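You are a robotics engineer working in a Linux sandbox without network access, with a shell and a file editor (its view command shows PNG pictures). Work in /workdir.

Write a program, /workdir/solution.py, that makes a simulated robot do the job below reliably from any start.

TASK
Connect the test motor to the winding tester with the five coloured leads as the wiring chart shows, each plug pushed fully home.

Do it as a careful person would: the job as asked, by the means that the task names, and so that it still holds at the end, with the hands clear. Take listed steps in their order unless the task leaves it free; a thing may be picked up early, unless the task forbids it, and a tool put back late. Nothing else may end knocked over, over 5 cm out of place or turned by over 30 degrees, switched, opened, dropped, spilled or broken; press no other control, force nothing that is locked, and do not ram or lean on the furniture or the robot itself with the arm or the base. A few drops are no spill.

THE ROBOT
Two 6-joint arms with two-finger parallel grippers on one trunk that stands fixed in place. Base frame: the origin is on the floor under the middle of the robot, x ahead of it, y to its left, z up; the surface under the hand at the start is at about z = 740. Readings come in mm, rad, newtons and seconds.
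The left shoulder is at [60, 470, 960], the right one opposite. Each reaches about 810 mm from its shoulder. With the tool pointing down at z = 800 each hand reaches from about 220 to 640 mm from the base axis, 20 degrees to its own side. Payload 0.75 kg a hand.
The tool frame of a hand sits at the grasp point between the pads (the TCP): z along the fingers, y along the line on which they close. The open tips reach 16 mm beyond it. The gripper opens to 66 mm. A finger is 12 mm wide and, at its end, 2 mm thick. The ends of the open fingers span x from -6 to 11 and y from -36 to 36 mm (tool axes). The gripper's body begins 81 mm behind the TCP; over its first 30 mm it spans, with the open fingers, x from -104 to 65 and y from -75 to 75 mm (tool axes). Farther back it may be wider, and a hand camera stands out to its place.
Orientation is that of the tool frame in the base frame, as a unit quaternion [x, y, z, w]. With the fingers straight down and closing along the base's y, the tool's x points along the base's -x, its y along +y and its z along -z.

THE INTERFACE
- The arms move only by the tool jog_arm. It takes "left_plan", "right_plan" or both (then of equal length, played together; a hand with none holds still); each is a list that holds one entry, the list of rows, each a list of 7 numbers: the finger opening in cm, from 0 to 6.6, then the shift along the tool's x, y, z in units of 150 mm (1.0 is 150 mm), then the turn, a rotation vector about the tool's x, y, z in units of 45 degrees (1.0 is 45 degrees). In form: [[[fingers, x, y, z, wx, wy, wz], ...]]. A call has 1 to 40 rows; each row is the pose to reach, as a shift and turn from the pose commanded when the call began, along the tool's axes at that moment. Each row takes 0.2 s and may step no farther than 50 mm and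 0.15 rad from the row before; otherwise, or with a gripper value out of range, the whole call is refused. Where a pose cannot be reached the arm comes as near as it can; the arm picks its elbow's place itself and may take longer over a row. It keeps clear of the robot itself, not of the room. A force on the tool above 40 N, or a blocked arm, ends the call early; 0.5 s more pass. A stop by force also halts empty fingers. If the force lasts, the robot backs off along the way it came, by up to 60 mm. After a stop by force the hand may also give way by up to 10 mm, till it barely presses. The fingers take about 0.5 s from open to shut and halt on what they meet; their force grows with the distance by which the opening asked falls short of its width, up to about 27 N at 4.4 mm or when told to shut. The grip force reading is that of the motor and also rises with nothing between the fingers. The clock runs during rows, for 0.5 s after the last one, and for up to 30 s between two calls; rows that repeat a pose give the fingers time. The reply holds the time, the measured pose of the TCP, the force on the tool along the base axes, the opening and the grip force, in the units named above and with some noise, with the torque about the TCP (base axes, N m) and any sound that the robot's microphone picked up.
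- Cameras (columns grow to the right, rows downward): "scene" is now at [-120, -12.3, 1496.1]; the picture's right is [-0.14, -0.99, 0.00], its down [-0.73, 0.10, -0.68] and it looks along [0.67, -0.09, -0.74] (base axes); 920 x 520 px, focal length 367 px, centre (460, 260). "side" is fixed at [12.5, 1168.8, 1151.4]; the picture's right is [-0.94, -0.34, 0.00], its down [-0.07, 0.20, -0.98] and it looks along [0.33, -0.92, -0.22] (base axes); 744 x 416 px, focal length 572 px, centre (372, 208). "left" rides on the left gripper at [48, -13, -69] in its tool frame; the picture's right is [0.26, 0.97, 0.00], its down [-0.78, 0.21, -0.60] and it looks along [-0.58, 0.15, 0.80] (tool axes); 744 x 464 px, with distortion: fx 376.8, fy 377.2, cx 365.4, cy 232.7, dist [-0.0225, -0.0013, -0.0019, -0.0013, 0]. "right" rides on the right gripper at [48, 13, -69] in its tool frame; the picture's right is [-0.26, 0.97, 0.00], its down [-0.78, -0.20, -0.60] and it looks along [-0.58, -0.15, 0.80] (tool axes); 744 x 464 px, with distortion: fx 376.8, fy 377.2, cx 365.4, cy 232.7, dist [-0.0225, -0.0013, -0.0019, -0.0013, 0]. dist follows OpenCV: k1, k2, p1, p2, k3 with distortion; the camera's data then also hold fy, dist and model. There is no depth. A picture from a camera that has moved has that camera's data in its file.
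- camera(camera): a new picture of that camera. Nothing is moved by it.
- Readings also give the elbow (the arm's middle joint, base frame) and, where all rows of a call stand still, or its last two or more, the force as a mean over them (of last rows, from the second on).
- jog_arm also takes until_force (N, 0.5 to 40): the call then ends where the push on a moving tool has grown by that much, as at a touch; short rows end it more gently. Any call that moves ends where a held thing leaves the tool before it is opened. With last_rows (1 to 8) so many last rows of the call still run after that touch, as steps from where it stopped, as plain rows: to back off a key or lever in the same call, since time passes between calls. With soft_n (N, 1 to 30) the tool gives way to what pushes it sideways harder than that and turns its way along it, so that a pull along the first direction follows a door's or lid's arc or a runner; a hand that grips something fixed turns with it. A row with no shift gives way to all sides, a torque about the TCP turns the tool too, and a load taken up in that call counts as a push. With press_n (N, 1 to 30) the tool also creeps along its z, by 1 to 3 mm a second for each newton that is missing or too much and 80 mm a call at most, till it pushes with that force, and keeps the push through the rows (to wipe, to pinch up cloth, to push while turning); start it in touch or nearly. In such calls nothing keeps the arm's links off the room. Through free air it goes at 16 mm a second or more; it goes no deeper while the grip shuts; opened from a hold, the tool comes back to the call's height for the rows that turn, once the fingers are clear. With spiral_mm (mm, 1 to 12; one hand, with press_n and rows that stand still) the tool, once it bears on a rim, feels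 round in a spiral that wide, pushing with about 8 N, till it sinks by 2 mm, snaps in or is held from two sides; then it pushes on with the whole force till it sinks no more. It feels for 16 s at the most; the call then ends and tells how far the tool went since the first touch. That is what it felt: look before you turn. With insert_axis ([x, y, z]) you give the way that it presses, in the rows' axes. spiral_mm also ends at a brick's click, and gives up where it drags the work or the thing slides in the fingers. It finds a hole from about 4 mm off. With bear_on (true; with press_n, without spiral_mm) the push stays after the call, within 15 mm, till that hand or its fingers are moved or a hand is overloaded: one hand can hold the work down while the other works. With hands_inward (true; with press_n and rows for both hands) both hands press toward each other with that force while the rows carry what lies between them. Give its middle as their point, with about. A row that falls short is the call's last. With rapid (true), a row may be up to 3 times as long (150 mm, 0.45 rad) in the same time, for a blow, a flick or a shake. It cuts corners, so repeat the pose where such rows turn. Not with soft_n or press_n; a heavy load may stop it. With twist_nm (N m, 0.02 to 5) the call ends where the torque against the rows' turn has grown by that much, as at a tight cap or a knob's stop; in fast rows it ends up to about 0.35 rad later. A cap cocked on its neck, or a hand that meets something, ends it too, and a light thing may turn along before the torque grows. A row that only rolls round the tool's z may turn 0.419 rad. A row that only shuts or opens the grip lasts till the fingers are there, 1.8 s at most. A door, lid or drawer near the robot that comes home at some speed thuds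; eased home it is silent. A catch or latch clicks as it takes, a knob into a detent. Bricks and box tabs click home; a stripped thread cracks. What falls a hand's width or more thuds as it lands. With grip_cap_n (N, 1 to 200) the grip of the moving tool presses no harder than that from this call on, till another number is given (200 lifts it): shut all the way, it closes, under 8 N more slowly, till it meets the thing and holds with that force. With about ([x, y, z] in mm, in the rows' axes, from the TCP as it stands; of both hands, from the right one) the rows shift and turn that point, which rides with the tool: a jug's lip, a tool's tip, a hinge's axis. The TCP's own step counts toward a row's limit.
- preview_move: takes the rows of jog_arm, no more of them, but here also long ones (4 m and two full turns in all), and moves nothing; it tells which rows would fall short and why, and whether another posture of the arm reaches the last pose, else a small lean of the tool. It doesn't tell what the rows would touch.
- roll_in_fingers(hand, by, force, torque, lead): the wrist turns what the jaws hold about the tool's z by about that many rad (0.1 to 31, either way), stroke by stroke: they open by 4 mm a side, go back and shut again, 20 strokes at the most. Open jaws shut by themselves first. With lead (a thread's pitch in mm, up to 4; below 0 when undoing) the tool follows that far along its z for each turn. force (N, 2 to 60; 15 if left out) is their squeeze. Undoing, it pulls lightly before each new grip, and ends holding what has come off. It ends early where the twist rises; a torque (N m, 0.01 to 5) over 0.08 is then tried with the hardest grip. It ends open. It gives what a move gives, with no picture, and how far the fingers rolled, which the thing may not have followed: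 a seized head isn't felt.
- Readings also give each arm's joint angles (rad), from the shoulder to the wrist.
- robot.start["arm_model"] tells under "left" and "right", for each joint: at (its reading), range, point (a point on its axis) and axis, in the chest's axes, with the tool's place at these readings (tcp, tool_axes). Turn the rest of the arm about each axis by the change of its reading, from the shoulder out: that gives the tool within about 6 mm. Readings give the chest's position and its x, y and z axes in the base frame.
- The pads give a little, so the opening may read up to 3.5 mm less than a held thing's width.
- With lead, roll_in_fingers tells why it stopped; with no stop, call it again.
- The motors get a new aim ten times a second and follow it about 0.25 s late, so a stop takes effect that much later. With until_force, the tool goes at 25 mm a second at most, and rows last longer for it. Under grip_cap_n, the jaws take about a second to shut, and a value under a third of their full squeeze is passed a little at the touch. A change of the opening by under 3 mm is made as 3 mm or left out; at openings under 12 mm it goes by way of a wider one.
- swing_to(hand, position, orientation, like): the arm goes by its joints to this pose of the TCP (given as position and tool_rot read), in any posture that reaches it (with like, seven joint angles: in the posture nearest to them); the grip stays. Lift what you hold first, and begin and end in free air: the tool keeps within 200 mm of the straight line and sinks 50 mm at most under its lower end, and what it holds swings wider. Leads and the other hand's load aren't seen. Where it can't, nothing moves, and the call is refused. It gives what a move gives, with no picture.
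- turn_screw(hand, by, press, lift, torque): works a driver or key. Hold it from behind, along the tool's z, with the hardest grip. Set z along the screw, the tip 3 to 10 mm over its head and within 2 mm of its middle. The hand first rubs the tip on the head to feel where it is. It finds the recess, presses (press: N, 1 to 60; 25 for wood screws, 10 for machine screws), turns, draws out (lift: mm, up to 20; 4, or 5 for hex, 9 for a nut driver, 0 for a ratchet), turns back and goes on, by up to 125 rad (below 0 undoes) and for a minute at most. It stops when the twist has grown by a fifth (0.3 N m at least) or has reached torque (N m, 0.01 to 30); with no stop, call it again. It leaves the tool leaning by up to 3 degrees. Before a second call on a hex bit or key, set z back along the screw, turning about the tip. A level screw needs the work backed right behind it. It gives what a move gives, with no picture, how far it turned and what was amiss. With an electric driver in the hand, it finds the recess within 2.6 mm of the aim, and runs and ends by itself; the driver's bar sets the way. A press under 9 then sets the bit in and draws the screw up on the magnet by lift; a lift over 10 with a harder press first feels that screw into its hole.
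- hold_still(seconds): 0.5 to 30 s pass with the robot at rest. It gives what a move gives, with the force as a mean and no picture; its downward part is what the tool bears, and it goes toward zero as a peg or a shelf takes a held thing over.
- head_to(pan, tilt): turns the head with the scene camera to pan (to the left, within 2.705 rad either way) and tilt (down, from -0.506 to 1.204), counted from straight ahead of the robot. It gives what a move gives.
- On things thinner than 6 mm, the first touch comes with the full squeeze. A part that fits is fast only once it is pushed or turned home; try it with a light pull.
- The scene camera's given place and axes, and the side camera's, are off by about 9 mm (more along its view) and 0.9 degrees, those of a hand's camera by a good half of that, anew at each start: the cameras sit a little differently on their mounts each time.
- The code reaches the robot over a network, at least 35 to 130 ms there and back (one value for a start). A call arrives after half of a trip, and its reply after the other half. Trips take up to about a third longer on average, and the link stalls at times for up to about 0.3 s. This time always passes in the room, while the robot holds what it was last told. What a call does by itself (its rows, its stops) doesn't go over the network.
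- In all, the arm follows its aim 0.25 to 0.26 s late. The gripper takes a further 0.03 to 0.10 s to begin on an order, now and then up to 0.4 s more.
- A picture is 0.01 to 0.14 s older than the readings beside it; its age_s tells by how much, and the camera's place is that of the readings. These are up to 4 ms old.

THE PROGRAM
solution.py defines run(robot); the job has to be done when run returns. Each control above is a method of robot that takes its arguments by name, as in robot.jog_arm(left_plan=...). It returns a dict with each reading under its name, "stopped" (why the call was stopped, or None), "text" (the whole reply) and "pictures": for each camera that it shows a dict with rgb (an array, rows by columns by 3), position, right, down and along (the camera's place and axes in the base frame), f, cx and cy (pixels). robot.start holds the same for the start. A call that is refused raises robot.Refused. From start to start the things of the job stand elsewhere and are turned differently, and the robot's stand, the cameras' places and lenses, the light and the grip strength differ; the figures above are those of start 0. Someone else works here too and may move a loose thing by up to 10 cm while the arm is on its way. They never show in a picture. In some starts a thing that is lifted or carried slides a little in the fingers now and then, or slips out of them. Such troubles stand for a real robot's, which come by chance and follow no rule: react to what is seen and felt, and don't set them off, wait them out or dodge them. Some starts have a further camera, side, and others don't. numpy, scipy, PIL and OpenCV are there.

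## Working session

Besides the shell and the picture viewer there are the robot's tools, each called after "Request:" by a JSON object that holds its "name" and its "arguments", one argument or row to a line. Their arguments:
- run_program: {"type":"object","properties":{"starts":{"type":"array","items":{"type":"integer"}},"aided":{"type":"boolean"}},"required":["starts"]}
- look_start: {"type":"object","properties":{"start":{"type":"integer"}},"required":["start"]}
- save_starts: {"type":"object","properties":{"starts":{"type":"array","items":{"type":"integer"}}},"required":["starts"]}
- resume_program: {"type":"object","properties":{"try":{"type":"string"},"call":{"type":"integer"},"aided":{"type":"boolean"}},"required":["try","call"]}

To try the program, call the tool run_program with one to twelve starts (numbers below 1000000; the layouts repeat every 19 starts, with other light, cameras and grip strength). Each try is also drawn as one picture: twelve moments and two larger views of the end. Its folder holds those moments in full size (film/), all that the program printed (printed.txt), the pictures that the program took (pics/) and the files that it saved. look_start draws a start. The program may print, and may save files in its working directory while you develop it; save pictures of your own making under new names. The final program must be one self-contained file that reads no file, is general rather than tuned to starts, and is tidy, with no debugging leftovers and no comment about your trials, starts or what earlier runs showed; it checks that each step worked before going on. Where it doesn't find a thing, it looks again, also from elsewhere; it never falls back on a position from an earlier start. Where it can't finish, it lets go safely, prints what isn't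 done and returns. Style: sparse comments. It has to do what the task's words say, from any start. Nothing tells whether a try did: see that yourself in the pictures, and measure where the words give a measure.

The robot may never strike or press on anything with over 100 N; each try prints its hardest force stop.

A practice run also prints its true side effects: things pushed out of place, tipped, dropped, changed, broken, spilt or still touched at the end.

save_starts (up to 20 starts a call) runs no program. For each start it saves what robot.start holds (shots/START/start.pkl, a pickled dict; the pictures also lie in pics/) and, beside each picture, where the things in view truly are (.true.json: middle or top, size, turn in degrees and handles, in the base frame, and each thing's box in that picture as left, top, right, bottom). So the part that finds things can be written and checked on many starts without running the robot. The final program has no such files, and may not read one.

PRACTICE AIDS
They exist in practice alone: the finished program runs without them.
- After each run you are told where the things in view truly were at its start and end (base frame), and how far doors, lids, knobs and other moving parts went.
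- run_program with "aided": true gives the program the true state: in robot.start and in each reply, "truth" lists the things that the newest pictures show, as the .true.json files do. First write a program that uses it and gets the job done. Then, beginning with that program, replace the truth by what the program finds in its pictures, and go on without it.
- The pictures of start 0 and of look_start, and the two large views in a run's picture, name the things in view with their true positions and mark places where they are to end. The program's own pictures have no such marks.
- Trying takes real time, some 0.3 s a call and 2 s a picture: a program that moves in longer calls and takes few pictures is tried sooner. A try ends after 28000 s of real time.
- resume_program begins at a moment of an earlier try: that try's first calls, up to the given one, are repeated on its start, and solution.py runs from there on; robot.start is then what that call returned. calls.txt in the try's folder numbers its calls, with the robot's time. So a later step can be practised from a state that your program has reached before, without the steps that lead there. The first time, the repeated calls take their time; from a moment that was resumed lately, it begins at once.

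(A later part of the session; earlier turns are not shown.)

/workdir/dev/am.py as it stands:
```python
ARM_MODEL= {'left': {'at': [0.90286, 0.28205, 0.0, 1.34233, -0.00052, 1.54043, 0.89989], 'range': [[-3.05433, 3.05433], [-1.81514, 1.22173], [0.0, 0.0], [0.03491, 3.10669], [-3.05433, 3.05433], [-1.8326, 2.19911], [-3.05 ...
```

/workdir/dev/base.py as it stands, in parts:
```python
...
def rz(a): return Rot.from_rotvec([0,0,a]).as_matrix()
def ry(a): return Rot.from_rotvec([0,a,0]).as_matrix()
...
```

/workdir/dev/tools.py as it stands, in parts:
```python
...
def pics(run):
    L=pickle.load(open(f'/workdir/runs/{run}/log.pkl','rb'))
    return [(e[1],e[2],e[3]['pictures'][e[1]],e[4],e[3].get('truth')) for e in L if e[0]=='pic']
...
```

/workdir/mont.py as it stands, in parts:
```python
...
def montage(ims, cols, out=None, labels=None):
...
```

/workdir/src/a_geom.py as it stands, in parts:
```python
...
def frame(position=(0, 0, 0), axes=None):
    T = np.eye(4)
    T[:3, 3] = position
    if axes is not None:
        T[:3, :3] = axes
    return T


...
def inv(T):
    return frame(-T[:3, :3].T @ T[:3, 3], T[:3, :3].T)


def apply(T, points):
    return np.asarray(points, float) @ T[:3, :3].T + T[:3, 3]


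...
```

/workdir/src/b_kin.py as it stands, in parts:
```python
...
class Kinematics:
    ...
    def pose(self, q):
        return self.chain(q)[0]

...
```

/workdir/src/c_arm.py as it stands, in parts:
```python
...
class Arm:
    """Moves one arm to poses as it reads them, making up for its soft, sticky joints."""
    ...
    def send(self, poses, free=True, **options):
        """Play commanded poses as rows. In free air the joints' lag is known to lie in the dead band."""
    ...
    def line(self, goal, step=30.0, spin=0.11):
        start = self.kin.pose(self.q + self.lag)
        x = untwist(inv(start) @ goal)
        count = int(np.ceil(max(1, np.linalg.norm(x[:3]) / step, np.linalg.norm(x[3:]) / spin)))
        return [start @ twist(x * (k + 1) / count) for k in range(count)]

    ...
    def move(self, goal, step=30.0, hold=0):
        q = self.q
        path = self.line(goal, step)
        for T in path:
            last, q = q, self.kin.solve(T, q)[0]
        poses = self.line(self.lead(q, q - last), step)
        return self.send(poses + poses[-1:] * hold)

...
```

```bash
cd /workdir && ls start0/pics runs/007_start0/pics runs/003_start0/pics && cat runs/007_start0/printed.txt | head -80 && cat runs/003_start0/calls.txt | head -70
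```

```text
runs/003_start0/pics:
000_left.json
000_left.png
000_right.json
000_right.png
000_scene.json
000_scene.png
000_side.json
000_side.png
003_left.json
003_left.png
005_left.json
005_left.png
008_left.json
008_left.png
010_left.json
010_left.png
014_left.json
014_left.png
016_left.json
016_left.png
023_left.json
023_left.png
025_left.json
025_left.png
027_left.json
027_left.png
030_left.json
030_left.png
031_side.json
031_side.png
032_scene.json
032_scene.png
034_right.json
034_right.png
036_right.json
036_right.png
041_left.json
041_left.png
044_left.json
044_left.png
048_left.json
048_left.png

runs/007_start0/pics:
051_left.json
051_left.png
053_left.json
053_left.png
055_left.json
055_left.png
057_left.json
057_left.png
059_left.json
059_left.png
073_left.json
073_left.png
075_left.json
075_left.png
077_left.json
077_left.png
080_left.json
080_left.png
082_left.json
082_left.png
084_left.json
084_left.png
086_left.json
086_left.png
088_left.json
088_left.png
091_left.json
091_left.png
093_left.json
093_left.png

start0/pics:
000_left.json
000_left.png
000_right.json
000_right.png
000_scene.json
000_scene.png
000_side.json
000_side.png
cal [483.0, 227.0, 777.0] -84.0 92 tip [-16.79  10.51  -1.87]
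cal [483.0, 226.0, 774.0] -84.0 92 tip [-16.9    9.51  -4.87]
cal [485.0, 226.0, 772.0] -84.0 92 tip [-14.91   9.3   -6.87]
cal [487.0, 225.0, 771.0] -84.0 92 tip [-13.02   8.1   -7.87]
cal [488.0, 224.0, 771.0] -84.0 92 tip [-12.13   7.    -7.87]
   pre [-13.39   0.61   0.37] F [-0.47  0.35 -2.  ] 14.6 lag [  4. -14.  -3.   0.  -3.  -0.] []
   pre [-8.25 -1.9   0.85] F [-2.46  2.47  0.8 ] 14.6 lag [-6. 14. -9. -2. -1.  0.] []
   pre [-2.43  1.79 -0.66] F [ 0.49 -0.15  0.9 ] 14.6 lag [ 5. 10.  6.  3.  2. -5.] []
pre [498.0, 220.0, 779.0] -85.0 90 tip [-2.59  1.41 -1.  ]
   push 0.0 0.0 0.0 [-1.32 -0.51 -2.3 ] F [-2.6   2.29  0.67] 14.6 lag [ -5.   5.   1. -14.  -3.   6.] []
push [499.0, 217.0, 778.0] -84.0 89 tip [-1.91 -1.11 -2.57]
   push 0.0 0.0 0.0 [-0.74  0.28 -2.25] F [-2.68  1.9   0.67] 14.6 lag [ -5.   7.  -2. -13.  -3.   5.] []
push [499.0, 218.0, 778.0] -84.0 89 tip [-1.8  -0.12 -2.57]
   push 0.0 0.0 0.0 [ 0.3  -0.35 -2.01] F [-2.8   2.01  1.07] 14.6 lag [ -5.   6.  -0. -13.  -3.   7.] []
push [500.0, 217.0, 778.0] -84.0 89 tip [-0.91 -1.21 -2.57]
   push 0.0 0.0 0.0 [ 0.6  -0.41 -1.91] F [-2.59  2.07  0.9 ] 14.6 lag [ -6.   7.  -2. -11.  -3.   3.] []
push [501.0, 217.0, 779.0] -84.0 89 tip [ 0.08 -1.32 -1.57]
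   push 1.5 0.0 0.0 [ 0.96 -0.82 -2.11] F [-4.79  1.53  0.56] 14.6 lag [-12.   6.  -3. -18.  -4.  11.] []
push [501.0, 217.0, 778.0] -85.0 89 tip [ 0.07 -1.89 -2.57]
   push 3.0 0.0 0.0 [ 0.98 -0.71 -2.08] F [-6.51  1.7   1.54] 14.6 lag [-19.   6.  -5. -20.  -6.   9.] []
push [501.0, 217.0, 778.0] -85.0 89 tip [ 0.07 -1.89 -2.57]
   push 4.5 0.0 0.0 [ 0.99 -0.74 -2.22] F [-8.38  0.82  0.96] 14.6 lag [-25.   4.  -6. -20.  -7.   3.] []
push [501.0, 217.0, 778.0] -84.0 89 tip [ 0.08 -1.32 -2.57]
   push 6.0 0.0 0.0 [ 1.   -0.66 -2.19] F [-8.76  1.37  1.69] 14.6 lag [-31.   3.  -7. -23.  -9.   6.] []
push [501.0, 217.0, 778.0] -85.0 89 tip [ 0.07 -1.89 -2.57]
   push 7.5 0.0 0.0 [ 1.08 -0.59 -2.38] F [-10.28   0.21   1.39] 14.6 lag [-36.   3.  -9. -28.  -8.   6.] []
push [501.0, 217.0, 778.0] -85.0 89 tip [ 0.07 -1.89 -2.57]
1 1.8 s jog_arm
2 3.1 s jog_arm
3 3.2 s camera
4 4.3 s jog_arm
5 4.4 s camera
6 5.6 s jog_arm
7 5.6 s camera
8 9.0 s jog_arm
9 9.0 s camera
10 10.0 s jog_arm
11 10.7 s jog_arm
12 10.8 s camera
13 12.2 s jog_arm
14 12.2 s camera
15 13.4 s jog_arm
16 14.6 s jog_arm
17 15.7 s jog_arm
18 16.9 s jog_arm
19 18.0 s jog_arm
20 18.1 s camera
21 19.6 s jog_arm
22 19.7 s camera
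23 21.0 s jog_arm
24 21.1 s camera
25 24.4 s jog_arm
26 24.5 s camera
27 24.5 s camera
28 24.6 s camera
29 28.0 s jog_arm
30 28.0 s camera
31 29.4 s jog_arm
32 29.4 s camera
33 30.8 s jog_arm
34 32.3 s jog_arm
35 33.3 s jog_arm
36 33.3 s camera
37 34.3 s jog_arm
38 35.1 s jog_arm
39 35.2 s camera
40 35.9 s jog_arm
41 36.8 s jog_arm
42 36.8 s camera
```

View /workdir/start0/pics/000_scene.png

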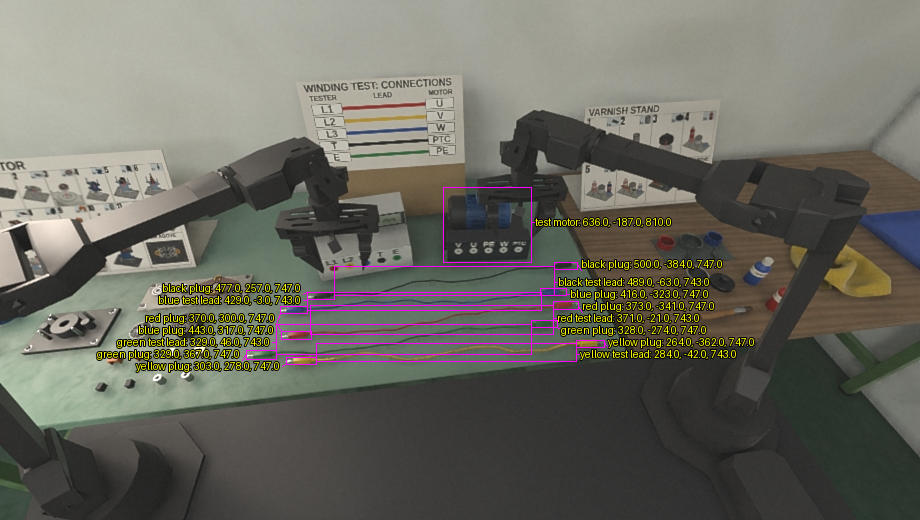

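```bash
cd /workdir && cat > dev/e7.py <<'EOF'
def run(robot):
    robot.start['arm_model']=ARM_MODEL
    r0=robot.start if 'left_position' in robot.start else robot.hold_still(seconds=0.5)
    A=Arm(robot,'left',r0); A.opening=0; log=[]
    def plug(tag):
        o=robot.camera(camera='left'); log.append(('pic','left',tag,o,{a:c for a,c in A.reply.items() if a!='pictures'}))
        t=[t for t in o['truth'] if t['name']=='red plug' and t['centre'][1]>0][0]
        h=np.radians(t['yaw']+90); e=np.radians(t['tilt']-90); ax=np.array([np.cos(h)*np.cos(e),np.sin(h)*np.cos(e),np.sin(e)])
        tip=np.array(t['centre'])+32.5*ax
        print(tag,t['centre'],t['yaw'],t['tilt'],'tip',(tip-S)@B); return tip,ax
    B=rz(np.radians(6)); a=B[:,0]; S=np.array([533.1,221.7,780])
    def show(tag):
        print('  ',tag,(apply(A.pose,pt)-S)@B,'F',A.force@B,A.gap,'lag',(A.lag*1e3).round(0),[l for l in A.reply['text'].split('\n') if not l.startswith(('left','right','chest','head'))])
    try:
        A.move(frame(A.pose[:3,3]+[-10,5,-8],rz(np.radians(5))@A.pose[:3,:3]))
        pts=[]
        for k in range(5):
            tip,ax=plug('cal'); pts.append(apply(inv(A.pose),tip)); A.move(frame([2.3,-.7,-.4])@A.pose)
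        pt=np.mean(pts,0); R=B@ry(np.radians(2.2))@B.T@A.pose[:3,:3]; R=rz(np.radians(-.8))@R
        def at(x,y,z): return frame(S+B@[x,y,z]-R@pt,R)
        A.move(at(-14,0,0)); show('pre')
        A.move(at(-7,0,0)); show('pre')
        A.move(at(-3,0,0)); show('pre')
        plug('pre')
        here=A.kin.pose(A.q+A.lag)
        A.send([here]*4,free=False,press_n=15,spiral_mm=4,insert_axis=(here[:3,:3].T@a).tolist()); show('spiral'); plug('spiral')
        for f in (20,30):
            here=A.kin.pose(A.q+A.lag)
            A.send([here]*10,free=False,press_n=f,insert_axis=(here[:3,:3].T@a).tolist()); show('press'); plug('press')
        robot.camera(camera='side'); robot.camera(camera='scene')
    finally:
        pickle.dump(log,open('log.pkl','wb'))
EOF
cat dev/base.py dev/am.py src/a_geom.py src/b_kin.py src/c_arm.py dev/e7.py > solution.py
```

```text
(no output)
```

Request:
{"name": "resume_program", "arguments": {
  "try": "runs/003_start0",
  "call": 41,
  "aided": true
}}

```text
start 0: the program ran to its end; ended at 64 s after 23 calls; force stops 1, the hardest at 41 N; side effects: wt red lead a is still touched; picture: runs/008_start0/film.png
truly, at the start (base frame, mm): red test lead middle [371.0, -21.0, 743.0]; red plug middle [370.0, 300.0, 747.0], turned 0.0 degrees; red plug middle [373.0, -341.0, 747.0], turned 0.0 degrees; yellow test lead middle [284.0, -42.0, 743.0]; yellow plug middle [303.0, 278.0, 747.0], turned -4.0 degrees; yellow plug middle [264.0, -362.0, 747.0], turned -4.0 degrees; blue test lead middle [429.0, -3.0, 743.0]; blue plug middle [443.0, 317.0, 747.0], turned -2.0 degrees; blue plug middle [416.0, -323.0, 747.0], turned -2.0 degrees; black test lead middle [489.0, -63.0, 743.0]; black plug middle [477.0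, 257.0, 747.0], turned 2.0 degrees; black plug middle [500.0, -384.0, 747.0], turned 2.0 degrees; green test lead middle [329.0, 46.0, 743.0]; green plug middle [329.0, 367.0, 747.0], turned 0.0 degrees; green plug middle [328.0, -274.0, 747.0], turned 0.0 degrees; test motor middle [636.0, -187.0, 810.0], turned -95.0 degrees
truly, at the end (base frame, mm): red test lead middle [377.0, -11.0, 749.0]; red plug middle [514.0, 219.0, 781.0], turned -84.0 degrees; red plug middle [375.0, -324.0, 747.0], turned 6.0 degrees; yellow test lead middle [284.0, -42.0, 743.0]; yellow plug middle [303.0, 278.0, 747.0], turned -4.0 degrees; yellow plug middle [264.0, -362.0, 747.0], turned -4.0 degrees; blue test lead middle [429.0, -3.0, 743.0]; blue plug middle [443.0, 317.0, 747.0], turned -2.0 degrees; blue plug middle [416.0, -323.0, 747.0], turned -2.0 degrees; black test lead middle [489.0, -63.0, 743.0]; black plug middle [477.0, 257.0, 747.0], turned 2.0 degrees; black plug middle [500.0, -384.0, 747.0], turned 2.0 degrees; green test lead middle [321.0, 46.0, 743.0]; green plug middle [329.0, 366.0, 747.0], turned 0.0 degrees; green plug middle [328.0, -274.0, 747.0], turned 0.0 degrees; winding tester middle [626.0, 151.0, 802.0], turned -84.0 degrees
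cal [483.0, 227.0, 777.0] -84.0 92 tip [-16.79  10.51  -1.87]
cal [484.0, 227.0, 775.0] -84.0 92 tip [-15.8   10.4   -3.87]
cal [486.0, 226.0, 773.0] -84.0 92 tip [-13.91   9.2   -5.87]
cal [487.0, 226.0, 772.0] -84.0 92 tip [-12.92   9.1   -6.87]
cal [489.0, 225.0, 772.0] -83.0 92 tip [-11.04   8.46  -6.87]
   pre [-13.79   0.18   0.29] F [ 0.13  0.29 -3.3 ] 14.6 lag [  5. -13.  -6.   1.  -1.  -3.] ['clock: 42.6']
   pre [-7.49 -1.81  0.24] F [-1.56  2.38  0.1 ] 14.6 lag [-6. 13. -7. -1. -1.  0.] ['clock: 43.3']
   pre [-2.33 -0.49  0.68] F [-2.52  1.87  0.2 ] 14.6 lag [-6. 11. -4. -2. -2.  3.] ['clock: 44.1']
pre [498.0, 217.0, 781.0] -84.0 89 tip [-2.9  -1.01  0.43]
   spiral [11.25  1.21  0.9 ] F [-10.75   1.35  -0.52] 12.8 lag [  35.  -20.   99. -186.  -90.  250.] ['clock: 59.3', 'the left tool went since the first touch: [9.9, 4.2, 5.8]', 'stopped in row 4 (left hand): it sank and bears again, or is held from two sides; the commanded pose is now the measured one']
spiral [508.0, 220.0, 784.0] -84.0 86 tip [7.28 0.93 1.73]
   press [18.55  0.53 -4.85] F [-17.86   9.61   9.14] 13.1 lag [  47.  -59.  168. -237. -144.  314.] ['clock: 61.9']
press [514.0, 219.0, 781.0] -85.0 92 tip [13.2  -1.26  2.13]
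   press [ 29.77   1.9  -11.09] F [-25.1   13.64  11.04] 12.6 lag [  68. -103.  241. -282. -189.  361.] ['clock: 64.3', 'stops so far: 1, the hardest at 41 N', 'stopped in row 8 (left hand): the force on the tool passed its limit at 41 N (the readings are from after the stop); the commanded pose is now the measured one']
press [514.0, 219.0, 781.0] -84.0 91 tip [13.22 -0.69  1.57]
```

```bash
cd /workdir && ls runs/008_start0/pics | tail -20; python3 -c "
from dev.tools import *
P=pics('008_start0')
ims=[cv2.cvtColor(p[2]['rgb'],cv2.COLOR_RGB2BGR) for p in P[-4:]]
montage(ims,2,'view/a.png',[p[1] for p in P[-4:]])
"
```

```text
053_left.json
053_left.png
055_left.json
055_left.png
057_left.json
057_left.png
059_left.json
059_left.png
065_left.json
065_left.png
068_left.json
068_left.png
070_left.json
070_left.png
072_left.json
072_left.png
074_side.json
074_side.png
075_scene.json
075_scene.png
```

View /workdir/view/a.png

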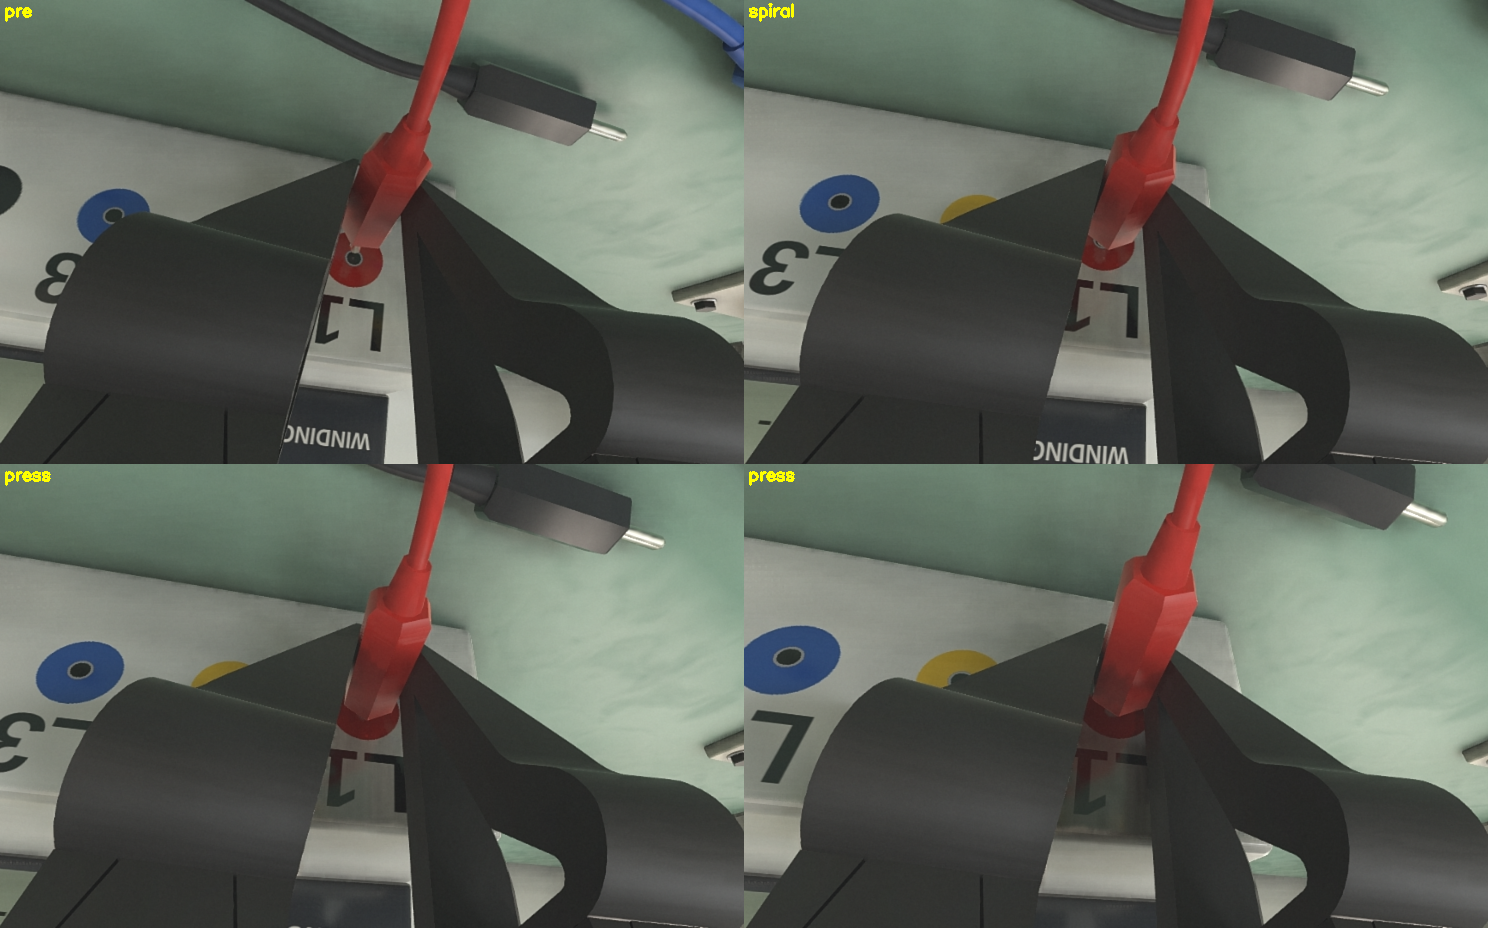

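```bash
cd /workdir
python3 -c "
from dev.tools import *
P=pics('002_start0')
print([(i,p[0],p[1]) for i,p in enumerate(P)])
ims=[cv2.resize(cv2.cvtColor(p[2]['rgb'],cv2.COLOR_RGB2BGR),(496,310)) for p in P]
montage(ims,4,'view/a.png',[f'{i} {p[0]} {p[1]}' for i,p in enumerate(P)])
"; cat dev/g2.py | head -50
```

```text
[(0, 'left', ''), (1, 'left', ''), (2, 'left', ''), (3, 'left', ''), (4, 'left', ''), (5, 'left', ''), (6, 'left', ''), (7, 'side', ''), (8, 'left', ''), (9, 'left', ''), (10, 'left', ''), (11, 'left', ''), (12, 'left', ''), (13, 'side', ''), (14, 'right', ''), (15, 'right', ''), (16, 'right', ''), (17, 'right', ''), (18, 'right', ''), (19, 'right', ''), (20, 'right', ''), (21, 'right', ''), (22, 'right', '')]
from tools import *
P=pics('002_start0')
def discs(rgb,dark):
    out=[]
    g=cv2.GaussianBlur(rgb,(0,0),0.8).astype(float)
    if dark: m=g.mean(2)>90
    else:
        sat=(g.max(2)-g.min(2))/(g.max(2)+1); m=(sat>0.4)|(g.mean(2)<75)
    cs,_=cv2.findContours(m.astype(np.uint8),cv2.RETR_LIST,cv2.CHAIN_APPROX_NONE)
    for c in cs:
        if len(c)<50 or len(c)>250: continue
        (x,y),(a,b),an=cv2.fitEllipse(c)
        A=cv2.contourArea(c)
        if abs(A/(np.pi*a*b/4)-1)<0.03 and a/b>0.6: out.append((x,y,a,b))
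    return sorted(out)
for k in list(range(7))+list(range(14,21)):
    print(k,np.array(discs(P[k][2]['rgb'],k>10)).round(1).tolist())
# rough pose from readings, rectify
idx={0:[3,2,1],1:[3,2,1],2:[None,3,2],3:[4,3,2],4:[3,2,1],5:[3,2],6:[4,3,2,1],14:[4,3,2,1],15:[3,2,1],16:[3,2,1],17:[2,1,0],18:[4,3,2,1],19:[3,2,1],20:[4,3,2,1]}
ims=[]
for ks,y0 in((range(7),100),(range(14,21),-180)):
    obs=[(k,i,d[:2]) for k in ks for i,d in zip(idx[k],discs(P[k][2]['rgb'],k>10)) if i is not None]
    def cam(k,x):
        R,p=camRT(P[k][2]); return R@Rot.from_rotvec(x[5:8]).as_matrix(),p+R@x[8:11]
    def pt(x,u,v): return x[:3]+np.outer(u,[np.sin(x[3]),-np.cos(x[3]),0])+np.outer(v,[0,0,1])
    def f(x):
        r=[]
        for k,i,d in obs:
            R,p=cam(k,x); r.append(proj((pt(x,[(i-2)*x[4]],[0])-p)@R)[0]-d)
        return np.r_[np.concatenate(r),x[8:11]/10]
    r=least_squares(f,np.r_[550,y0,780,0,32,np.zeros(6)]); x=r.x
    print(r.fun.round(0));print(x[:3],np.degrees(x[3]),x[4],np.degrees(x[5:8]),x[8:],np.sqrt(np.mean(r.fun**2)))
    for k in (ks[0],ks[6]):
        R,p=cam(k,x); U,V=np.meshgrid(np.arange(-120,120,1/3),np.arange(60,-55,-1/3))
        m=proj((pt(x,U.ravel(),V.ravel())-p)@R).reshape(*U.shape,2).astype(np.float32)
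        im=cv2.remap(P[k][2]['rgb'][...,::-1],m,None,cv2.INTER_CUBIC)
        for u in range(-120,121,10): cv2.line(im,((u+120)*3,0),((u+120)*3,8 if u%50 else 20),(0,0,255))
        for v in range(-50,61,10): cv2.line(im,(0,(60-v)*3),(8 if v else 20,(60-v)*3),(0,0,255))
        ims.append(im)
montage(ims,2,'../view/a.png')
```

View /workdir/view/a.png

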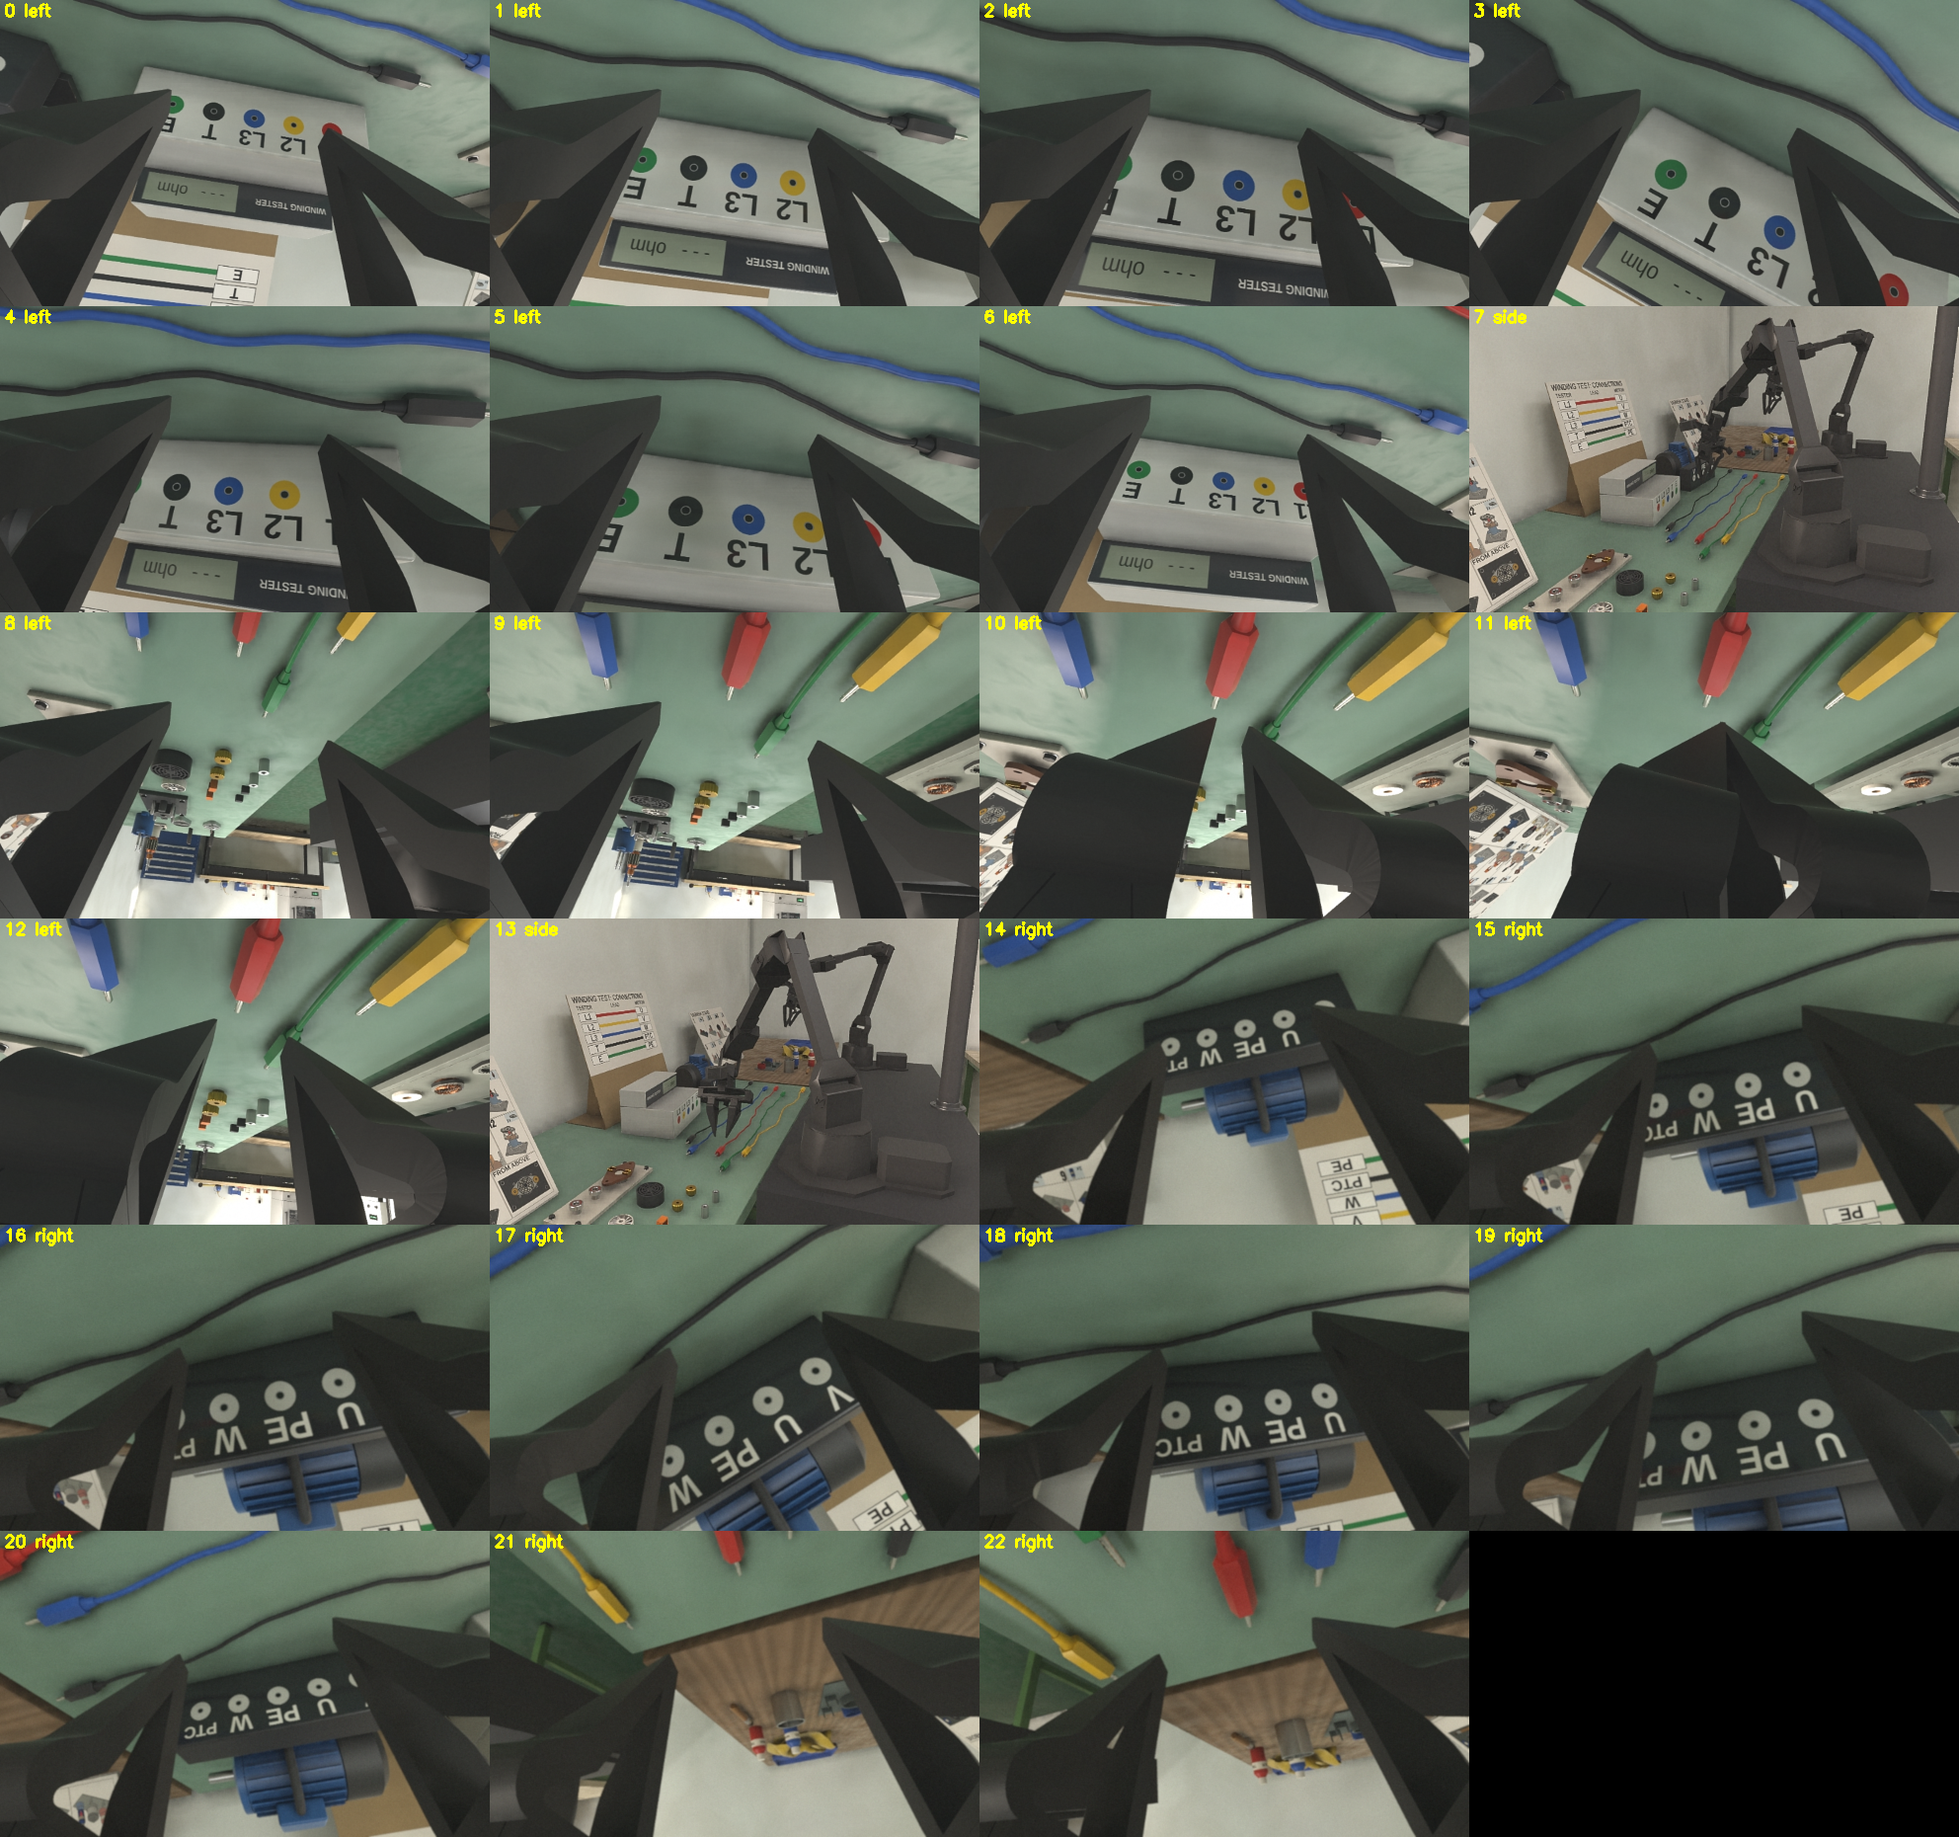

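```bash
cd /workdir && cat dev/e1.py | head -30; cat dev/g3.py dev/g4.py; python3 -c "
from dev.tools import *
P=pics('002_start0')
ims=[]
for k in (9,12,10,11):
    im=(255*(P[k][2]['rgb'][...,::-1]/255.)**0.55).astype(np.uint8).copy(); print(P[k][3]['left_finger_gap'])
    for u in range(0,744,50): cv2.line(im,(u,0),(u,6 if u%100 else 14),(0,0,255))
    for v in range(0,464,50): cv2.line(im,(0,v),(6 if v%100 else 14,v),(0,0,255))
    ims.append(im)
montage(ims,2,'view/a.png')
"
```

```text
def run(robot):
    b=Bot(robot)
    try:
        t=time.time()
        o=b.go('left',[330,250,1000],att(0,20)); print(o['text'],list(o),list(o.get('pictures',{})),time.time()-t)
        b.go('right',[330,-330,1000],att(0,20))
        t=time.time()
        o=robot.camera(camera='scene'); print(o['text'],list(o),time.time()-t)
        for P,a in (([420,110,880],(0,30,0)),([440,110,810],(0,30,0)),([470,110,795],(0,30,0)),([470,70,795],(0,30,-20)),([450,150,795],(-15,30,0)),([470,110,795],(0,15,0)),([420,110,860],(0,15,0))):
            b.go('left',P,att(*a)); b.go('left',P,att(*a)); b.pic('left')
        b.pic('side')
        b.go('left',[370,280,860],att(90,30)); b.pic('left')
        b.go('left',[370,290,800],att(90,30)); b.pic('left')
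        b.go('left',[370,290,800],att(90,30),grip=14,hold=3); b.pic('left')
        b.go('left',[370,290,800],att(90,30),grip=0,hold=3); b.pic('left')
        b.go('left',[370,290,800],att(90,30),grip=30,hold=3); b.pic('left')
        b.pic('side')
        b.go('left',[330,250,1000],att(0,20))
        for P,a in (([420,-180,880],(0,30,0)),([440,-180,810],(0,30,0)),([470,-180,795],(0,30,0)),([470,-140,795],(0,30,20)),([450,-220,795],(15,30,0)),([470,-180,795],(0,15,0)),([420,-180,860],(0,15,0))):
            b.go('right',P,att(*a)); b.go('right',P,att(*a)); b.pic('right')
        b.go('right',[370,-320,860],att(-90,30)); b.pic('right')
        b.go('right',[370,-330,800],att(-90,30)); b.pic('right')
    finally:
        b.save()
from tools import *
P=pics('002_start0')
def crop(rgb,x,y,w,h,s,g=0.55):
    im=(255*(rgb[y:y+h,x:x+w,::-1]/255.)**g).astype(np.uint8)
    im=cv2.resize(im,None,fx=s,fy=s,interpolation=cv2.INTER_CUBIC)
    for u in range((x+19)//20*20,x+w,20):
        X=int((u-x+.5)*s); cv2.line(im,(X,0),(X,6),(0,0,255)); 
        if u%40==0: cv2.putText(im,str(u),(X-12,18),0,0.4,(0,0,255))
    for v in range((y+19)//20*20,y+h,20):
        Y=int((v-y+.5)*s); cv2.line(im,(0,Y),(6,Y),(0,0,255)); cv2.putText(im,str(v),(8,Y+4),0,0.4,(0,0,255))
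    return im
if __name__=='__main__':
    montage([crop(P[9][2]['rgb'],100,110,540,230,2.6),crop(P[12][2]['rgb'],100,110,540,230,2.6)],1,'../view/a.png')
from tools import *
P=pics('002_start0')
for k in (9,14):
    c=P[k][0]; Rc,pc=camRT(P[k][2]); Rt=Rot.from_quat(P[k][3][c+'_tool_rot']).as_matrix(); pt=np.array(P[k][3][c+'_position'])
    print((Rt.T@Rc).T.round(4).tolist(),Rt.T@(pc-pt))
    if k==9: R=Rt.T@Rc; t=Rt.T@(pc-pt)
obs={(65.9,-1):dict(A=(260,136.3),B=(257.3,170),W=(231.5,190.5),O=(255,134.7),K=(122,219)),
(65.9,1):dict(A=(498,193.3),B=(482.5,221.5),W=(512.5,251.5),O=(501.5,194.2)),
(30.1,-1):dict(A=(329.6,152.7),B=(322.5,185),W=(309.5,210),O=(325,151),K=(269,249.5)),
(30.1,1):dict(A=(437.5,179),B=(425.3,208.5),W=(446.5,237.5),O=(441.5,180),K=(557,305))}
names='ABWOK'
def f(x):
    X=x[:15].reshape(5,3); r=[]
    RR=Rot.from_rotvec([x[16],0,x[17]]).as_matrix()@R
    for (g,s),d in obs.items():
        for n,uv in d.items():
            p=X[names.index(n)]; r.append(proj((np.array([p[0],s*(p[1]+g/2),p[2]])-t-[0,x[15],0])@RR)[0]-uv)
    return np.concatenate(r)
r=least_squares(f,np.r_[np.tile([0,0,5.],5),0,0,0]); print(r.x[:15].reshape(5,3),r.x[15],np.degrees(r.x[16:]),r.fun)
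65.9
30.1
13.6
0.0
```

View /workdir/view/a.png

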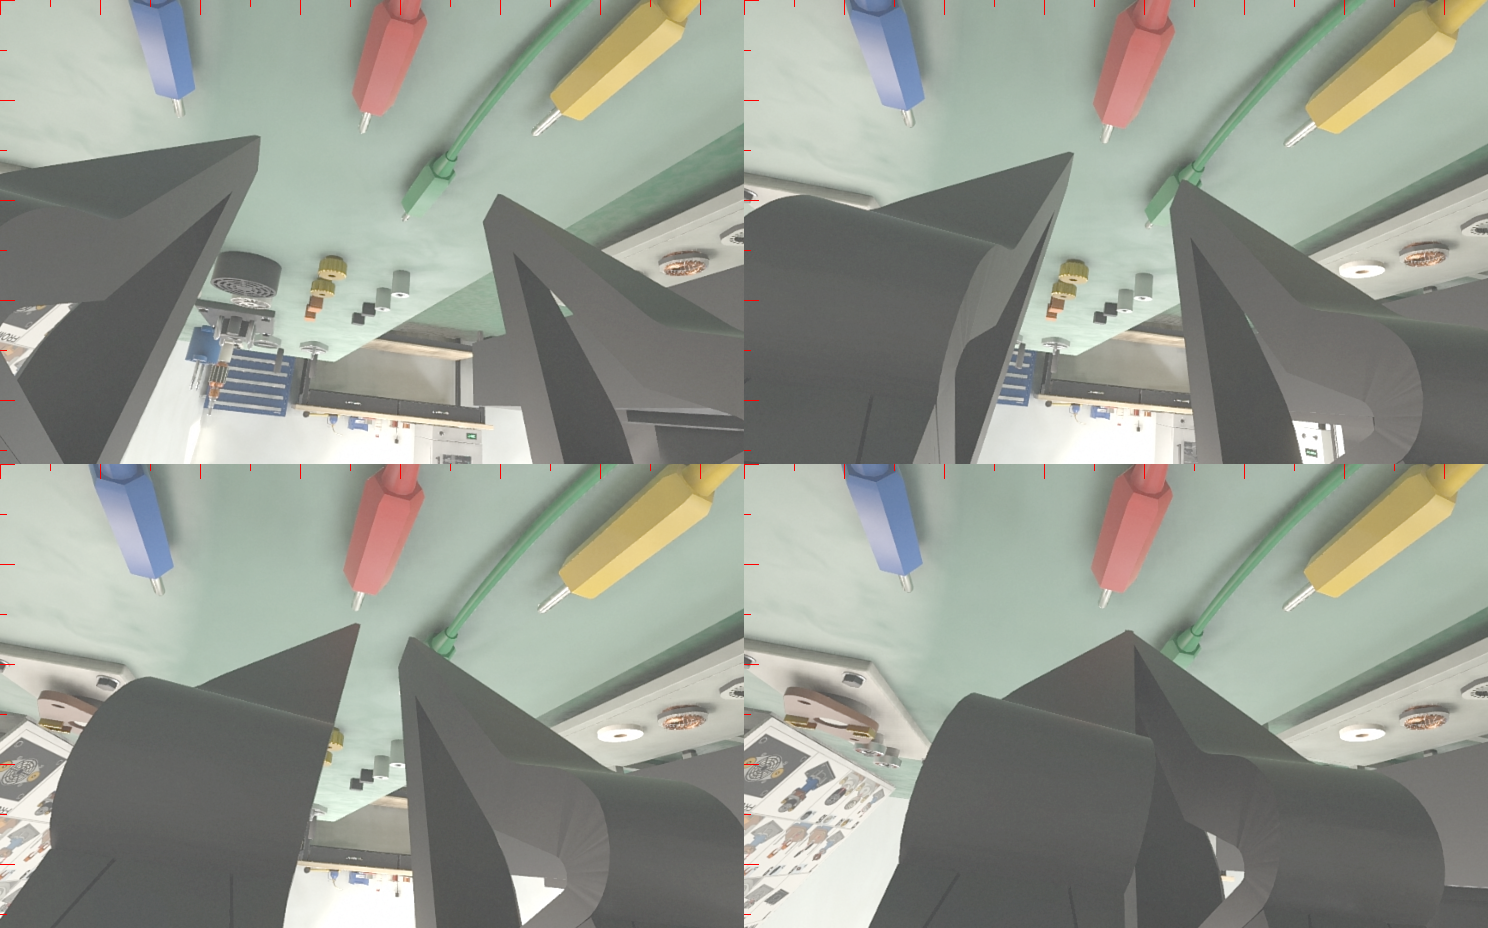

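```bash
cd /workdir && cat dev/am.py && python3 -c "
from dev.tools import *
P=pics('003_start0')
print([(i,p[0],p[1]) for i,p in enumerate(P)])
ims=[(255*(P[k][2]['rgb'][...,::-1]/255.)**0.6).astype(np.uint8) for k in (12,13,10,0)]
montage(ims,2,'view/a.png')
"
```

```text
ARM_MODEL= {'left': {'at': [0.90286, 0.28205, 0.0, 1.34233, -0.00052, 1.54043, 0.89989], 'range': [[-3.05433, 3.05433], [-1.81514, 1.22173], [0.0, 0.0], [0.03491, 3.10669], [-3.05433, 3.05433], [-1.8326, 2.19911], [-3.05433, 3.05433]], 'point': [[60.0, 470.0, -48.0], [60.0, 470.0, 0.0], [60.0, 470.0, 0.0], [147.2, 359.5, 271.6], [270.8, 202.7, 260.8], [332.7, 124.3, 255.5], [331.2, 126.3, 150.8]], 'axis': [[0.0, 0.0, -1.0], [0.7851, 0.6194, 0.0], [0.0, 0.0, 0.0], [0.7851, 0.6194, 0.0], [-0.6185, 0.784, 0.0536], [0.7851, 0.6193, 0.0005], [0.0141, -0.0186, 0.9997]], 'slides': [False, False, False, False, False, False, False], 'tcp': [330.0, 128.1, 55.8], 'tool_axes': [[-0.9999, 0.0021, 0.0133], [0.0023, 0.9998, 0.0186], [-0.0133, 0.0186, -0.9997]]}, 'right': {'at': [0.73583, 0.23771, 0.0, 1.40394, 0.0014, 1.51966, 0.72937], 'range': [[-3.05433, 3.05433], [-1.81514, 1.22173], [0.0, 0.0], [0.03491, 3.10669], [-3.05433, 3.05433], [-1.8326, 2.19911], [-3.05433, 3.05433]], 'point': [[60.0, -470.0, -48.1], [60.0, -470.0, 0.0], [60.0, -470.0, 0.0], [155.3, -383.7, 277.5], [303.1, -249.8, 263.4], [377.1, -182.9, 256.3], [375.4, -184.1, 151.5]], 'axis': [[0.0, 0.0, 1.0], [-0.6713, 0.7412, 0.0], [0.0, 0.0, 0.0], [-0.6713, 0.7412, 0.0], [0.7394, 0.6696, -0.0709], [-0.6712, 0.7413, 0.0014], [-0.0157, -0.0123, -0.9998]], 'slides': [False, False, False, False, False, False, False], 'tcp': [374.0, -185.3, 56.6], 'tool_axes': [[-0.9999, -0.0055, 0.0149], [-0.0057, 0.9999, -0.0122], [-0.0149, -0.0123, -0.9998]]}}
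[(0, 'left', ''), (1, 'left', ''), (2, 'left', ''), (3, 'left', ''), (4, 'left', ''), (5, 'left', ''), (6, 'left', ''), (7, 'left', ''), (8, 'left', ''), (9, 'left', ''), (10, 'side', ''), (11, 'scene', ''), (12, 'right', ''), (13, 'right', ''), (14, 'left', ''), (15, 'left', ''), (16, 'left', '')]
```

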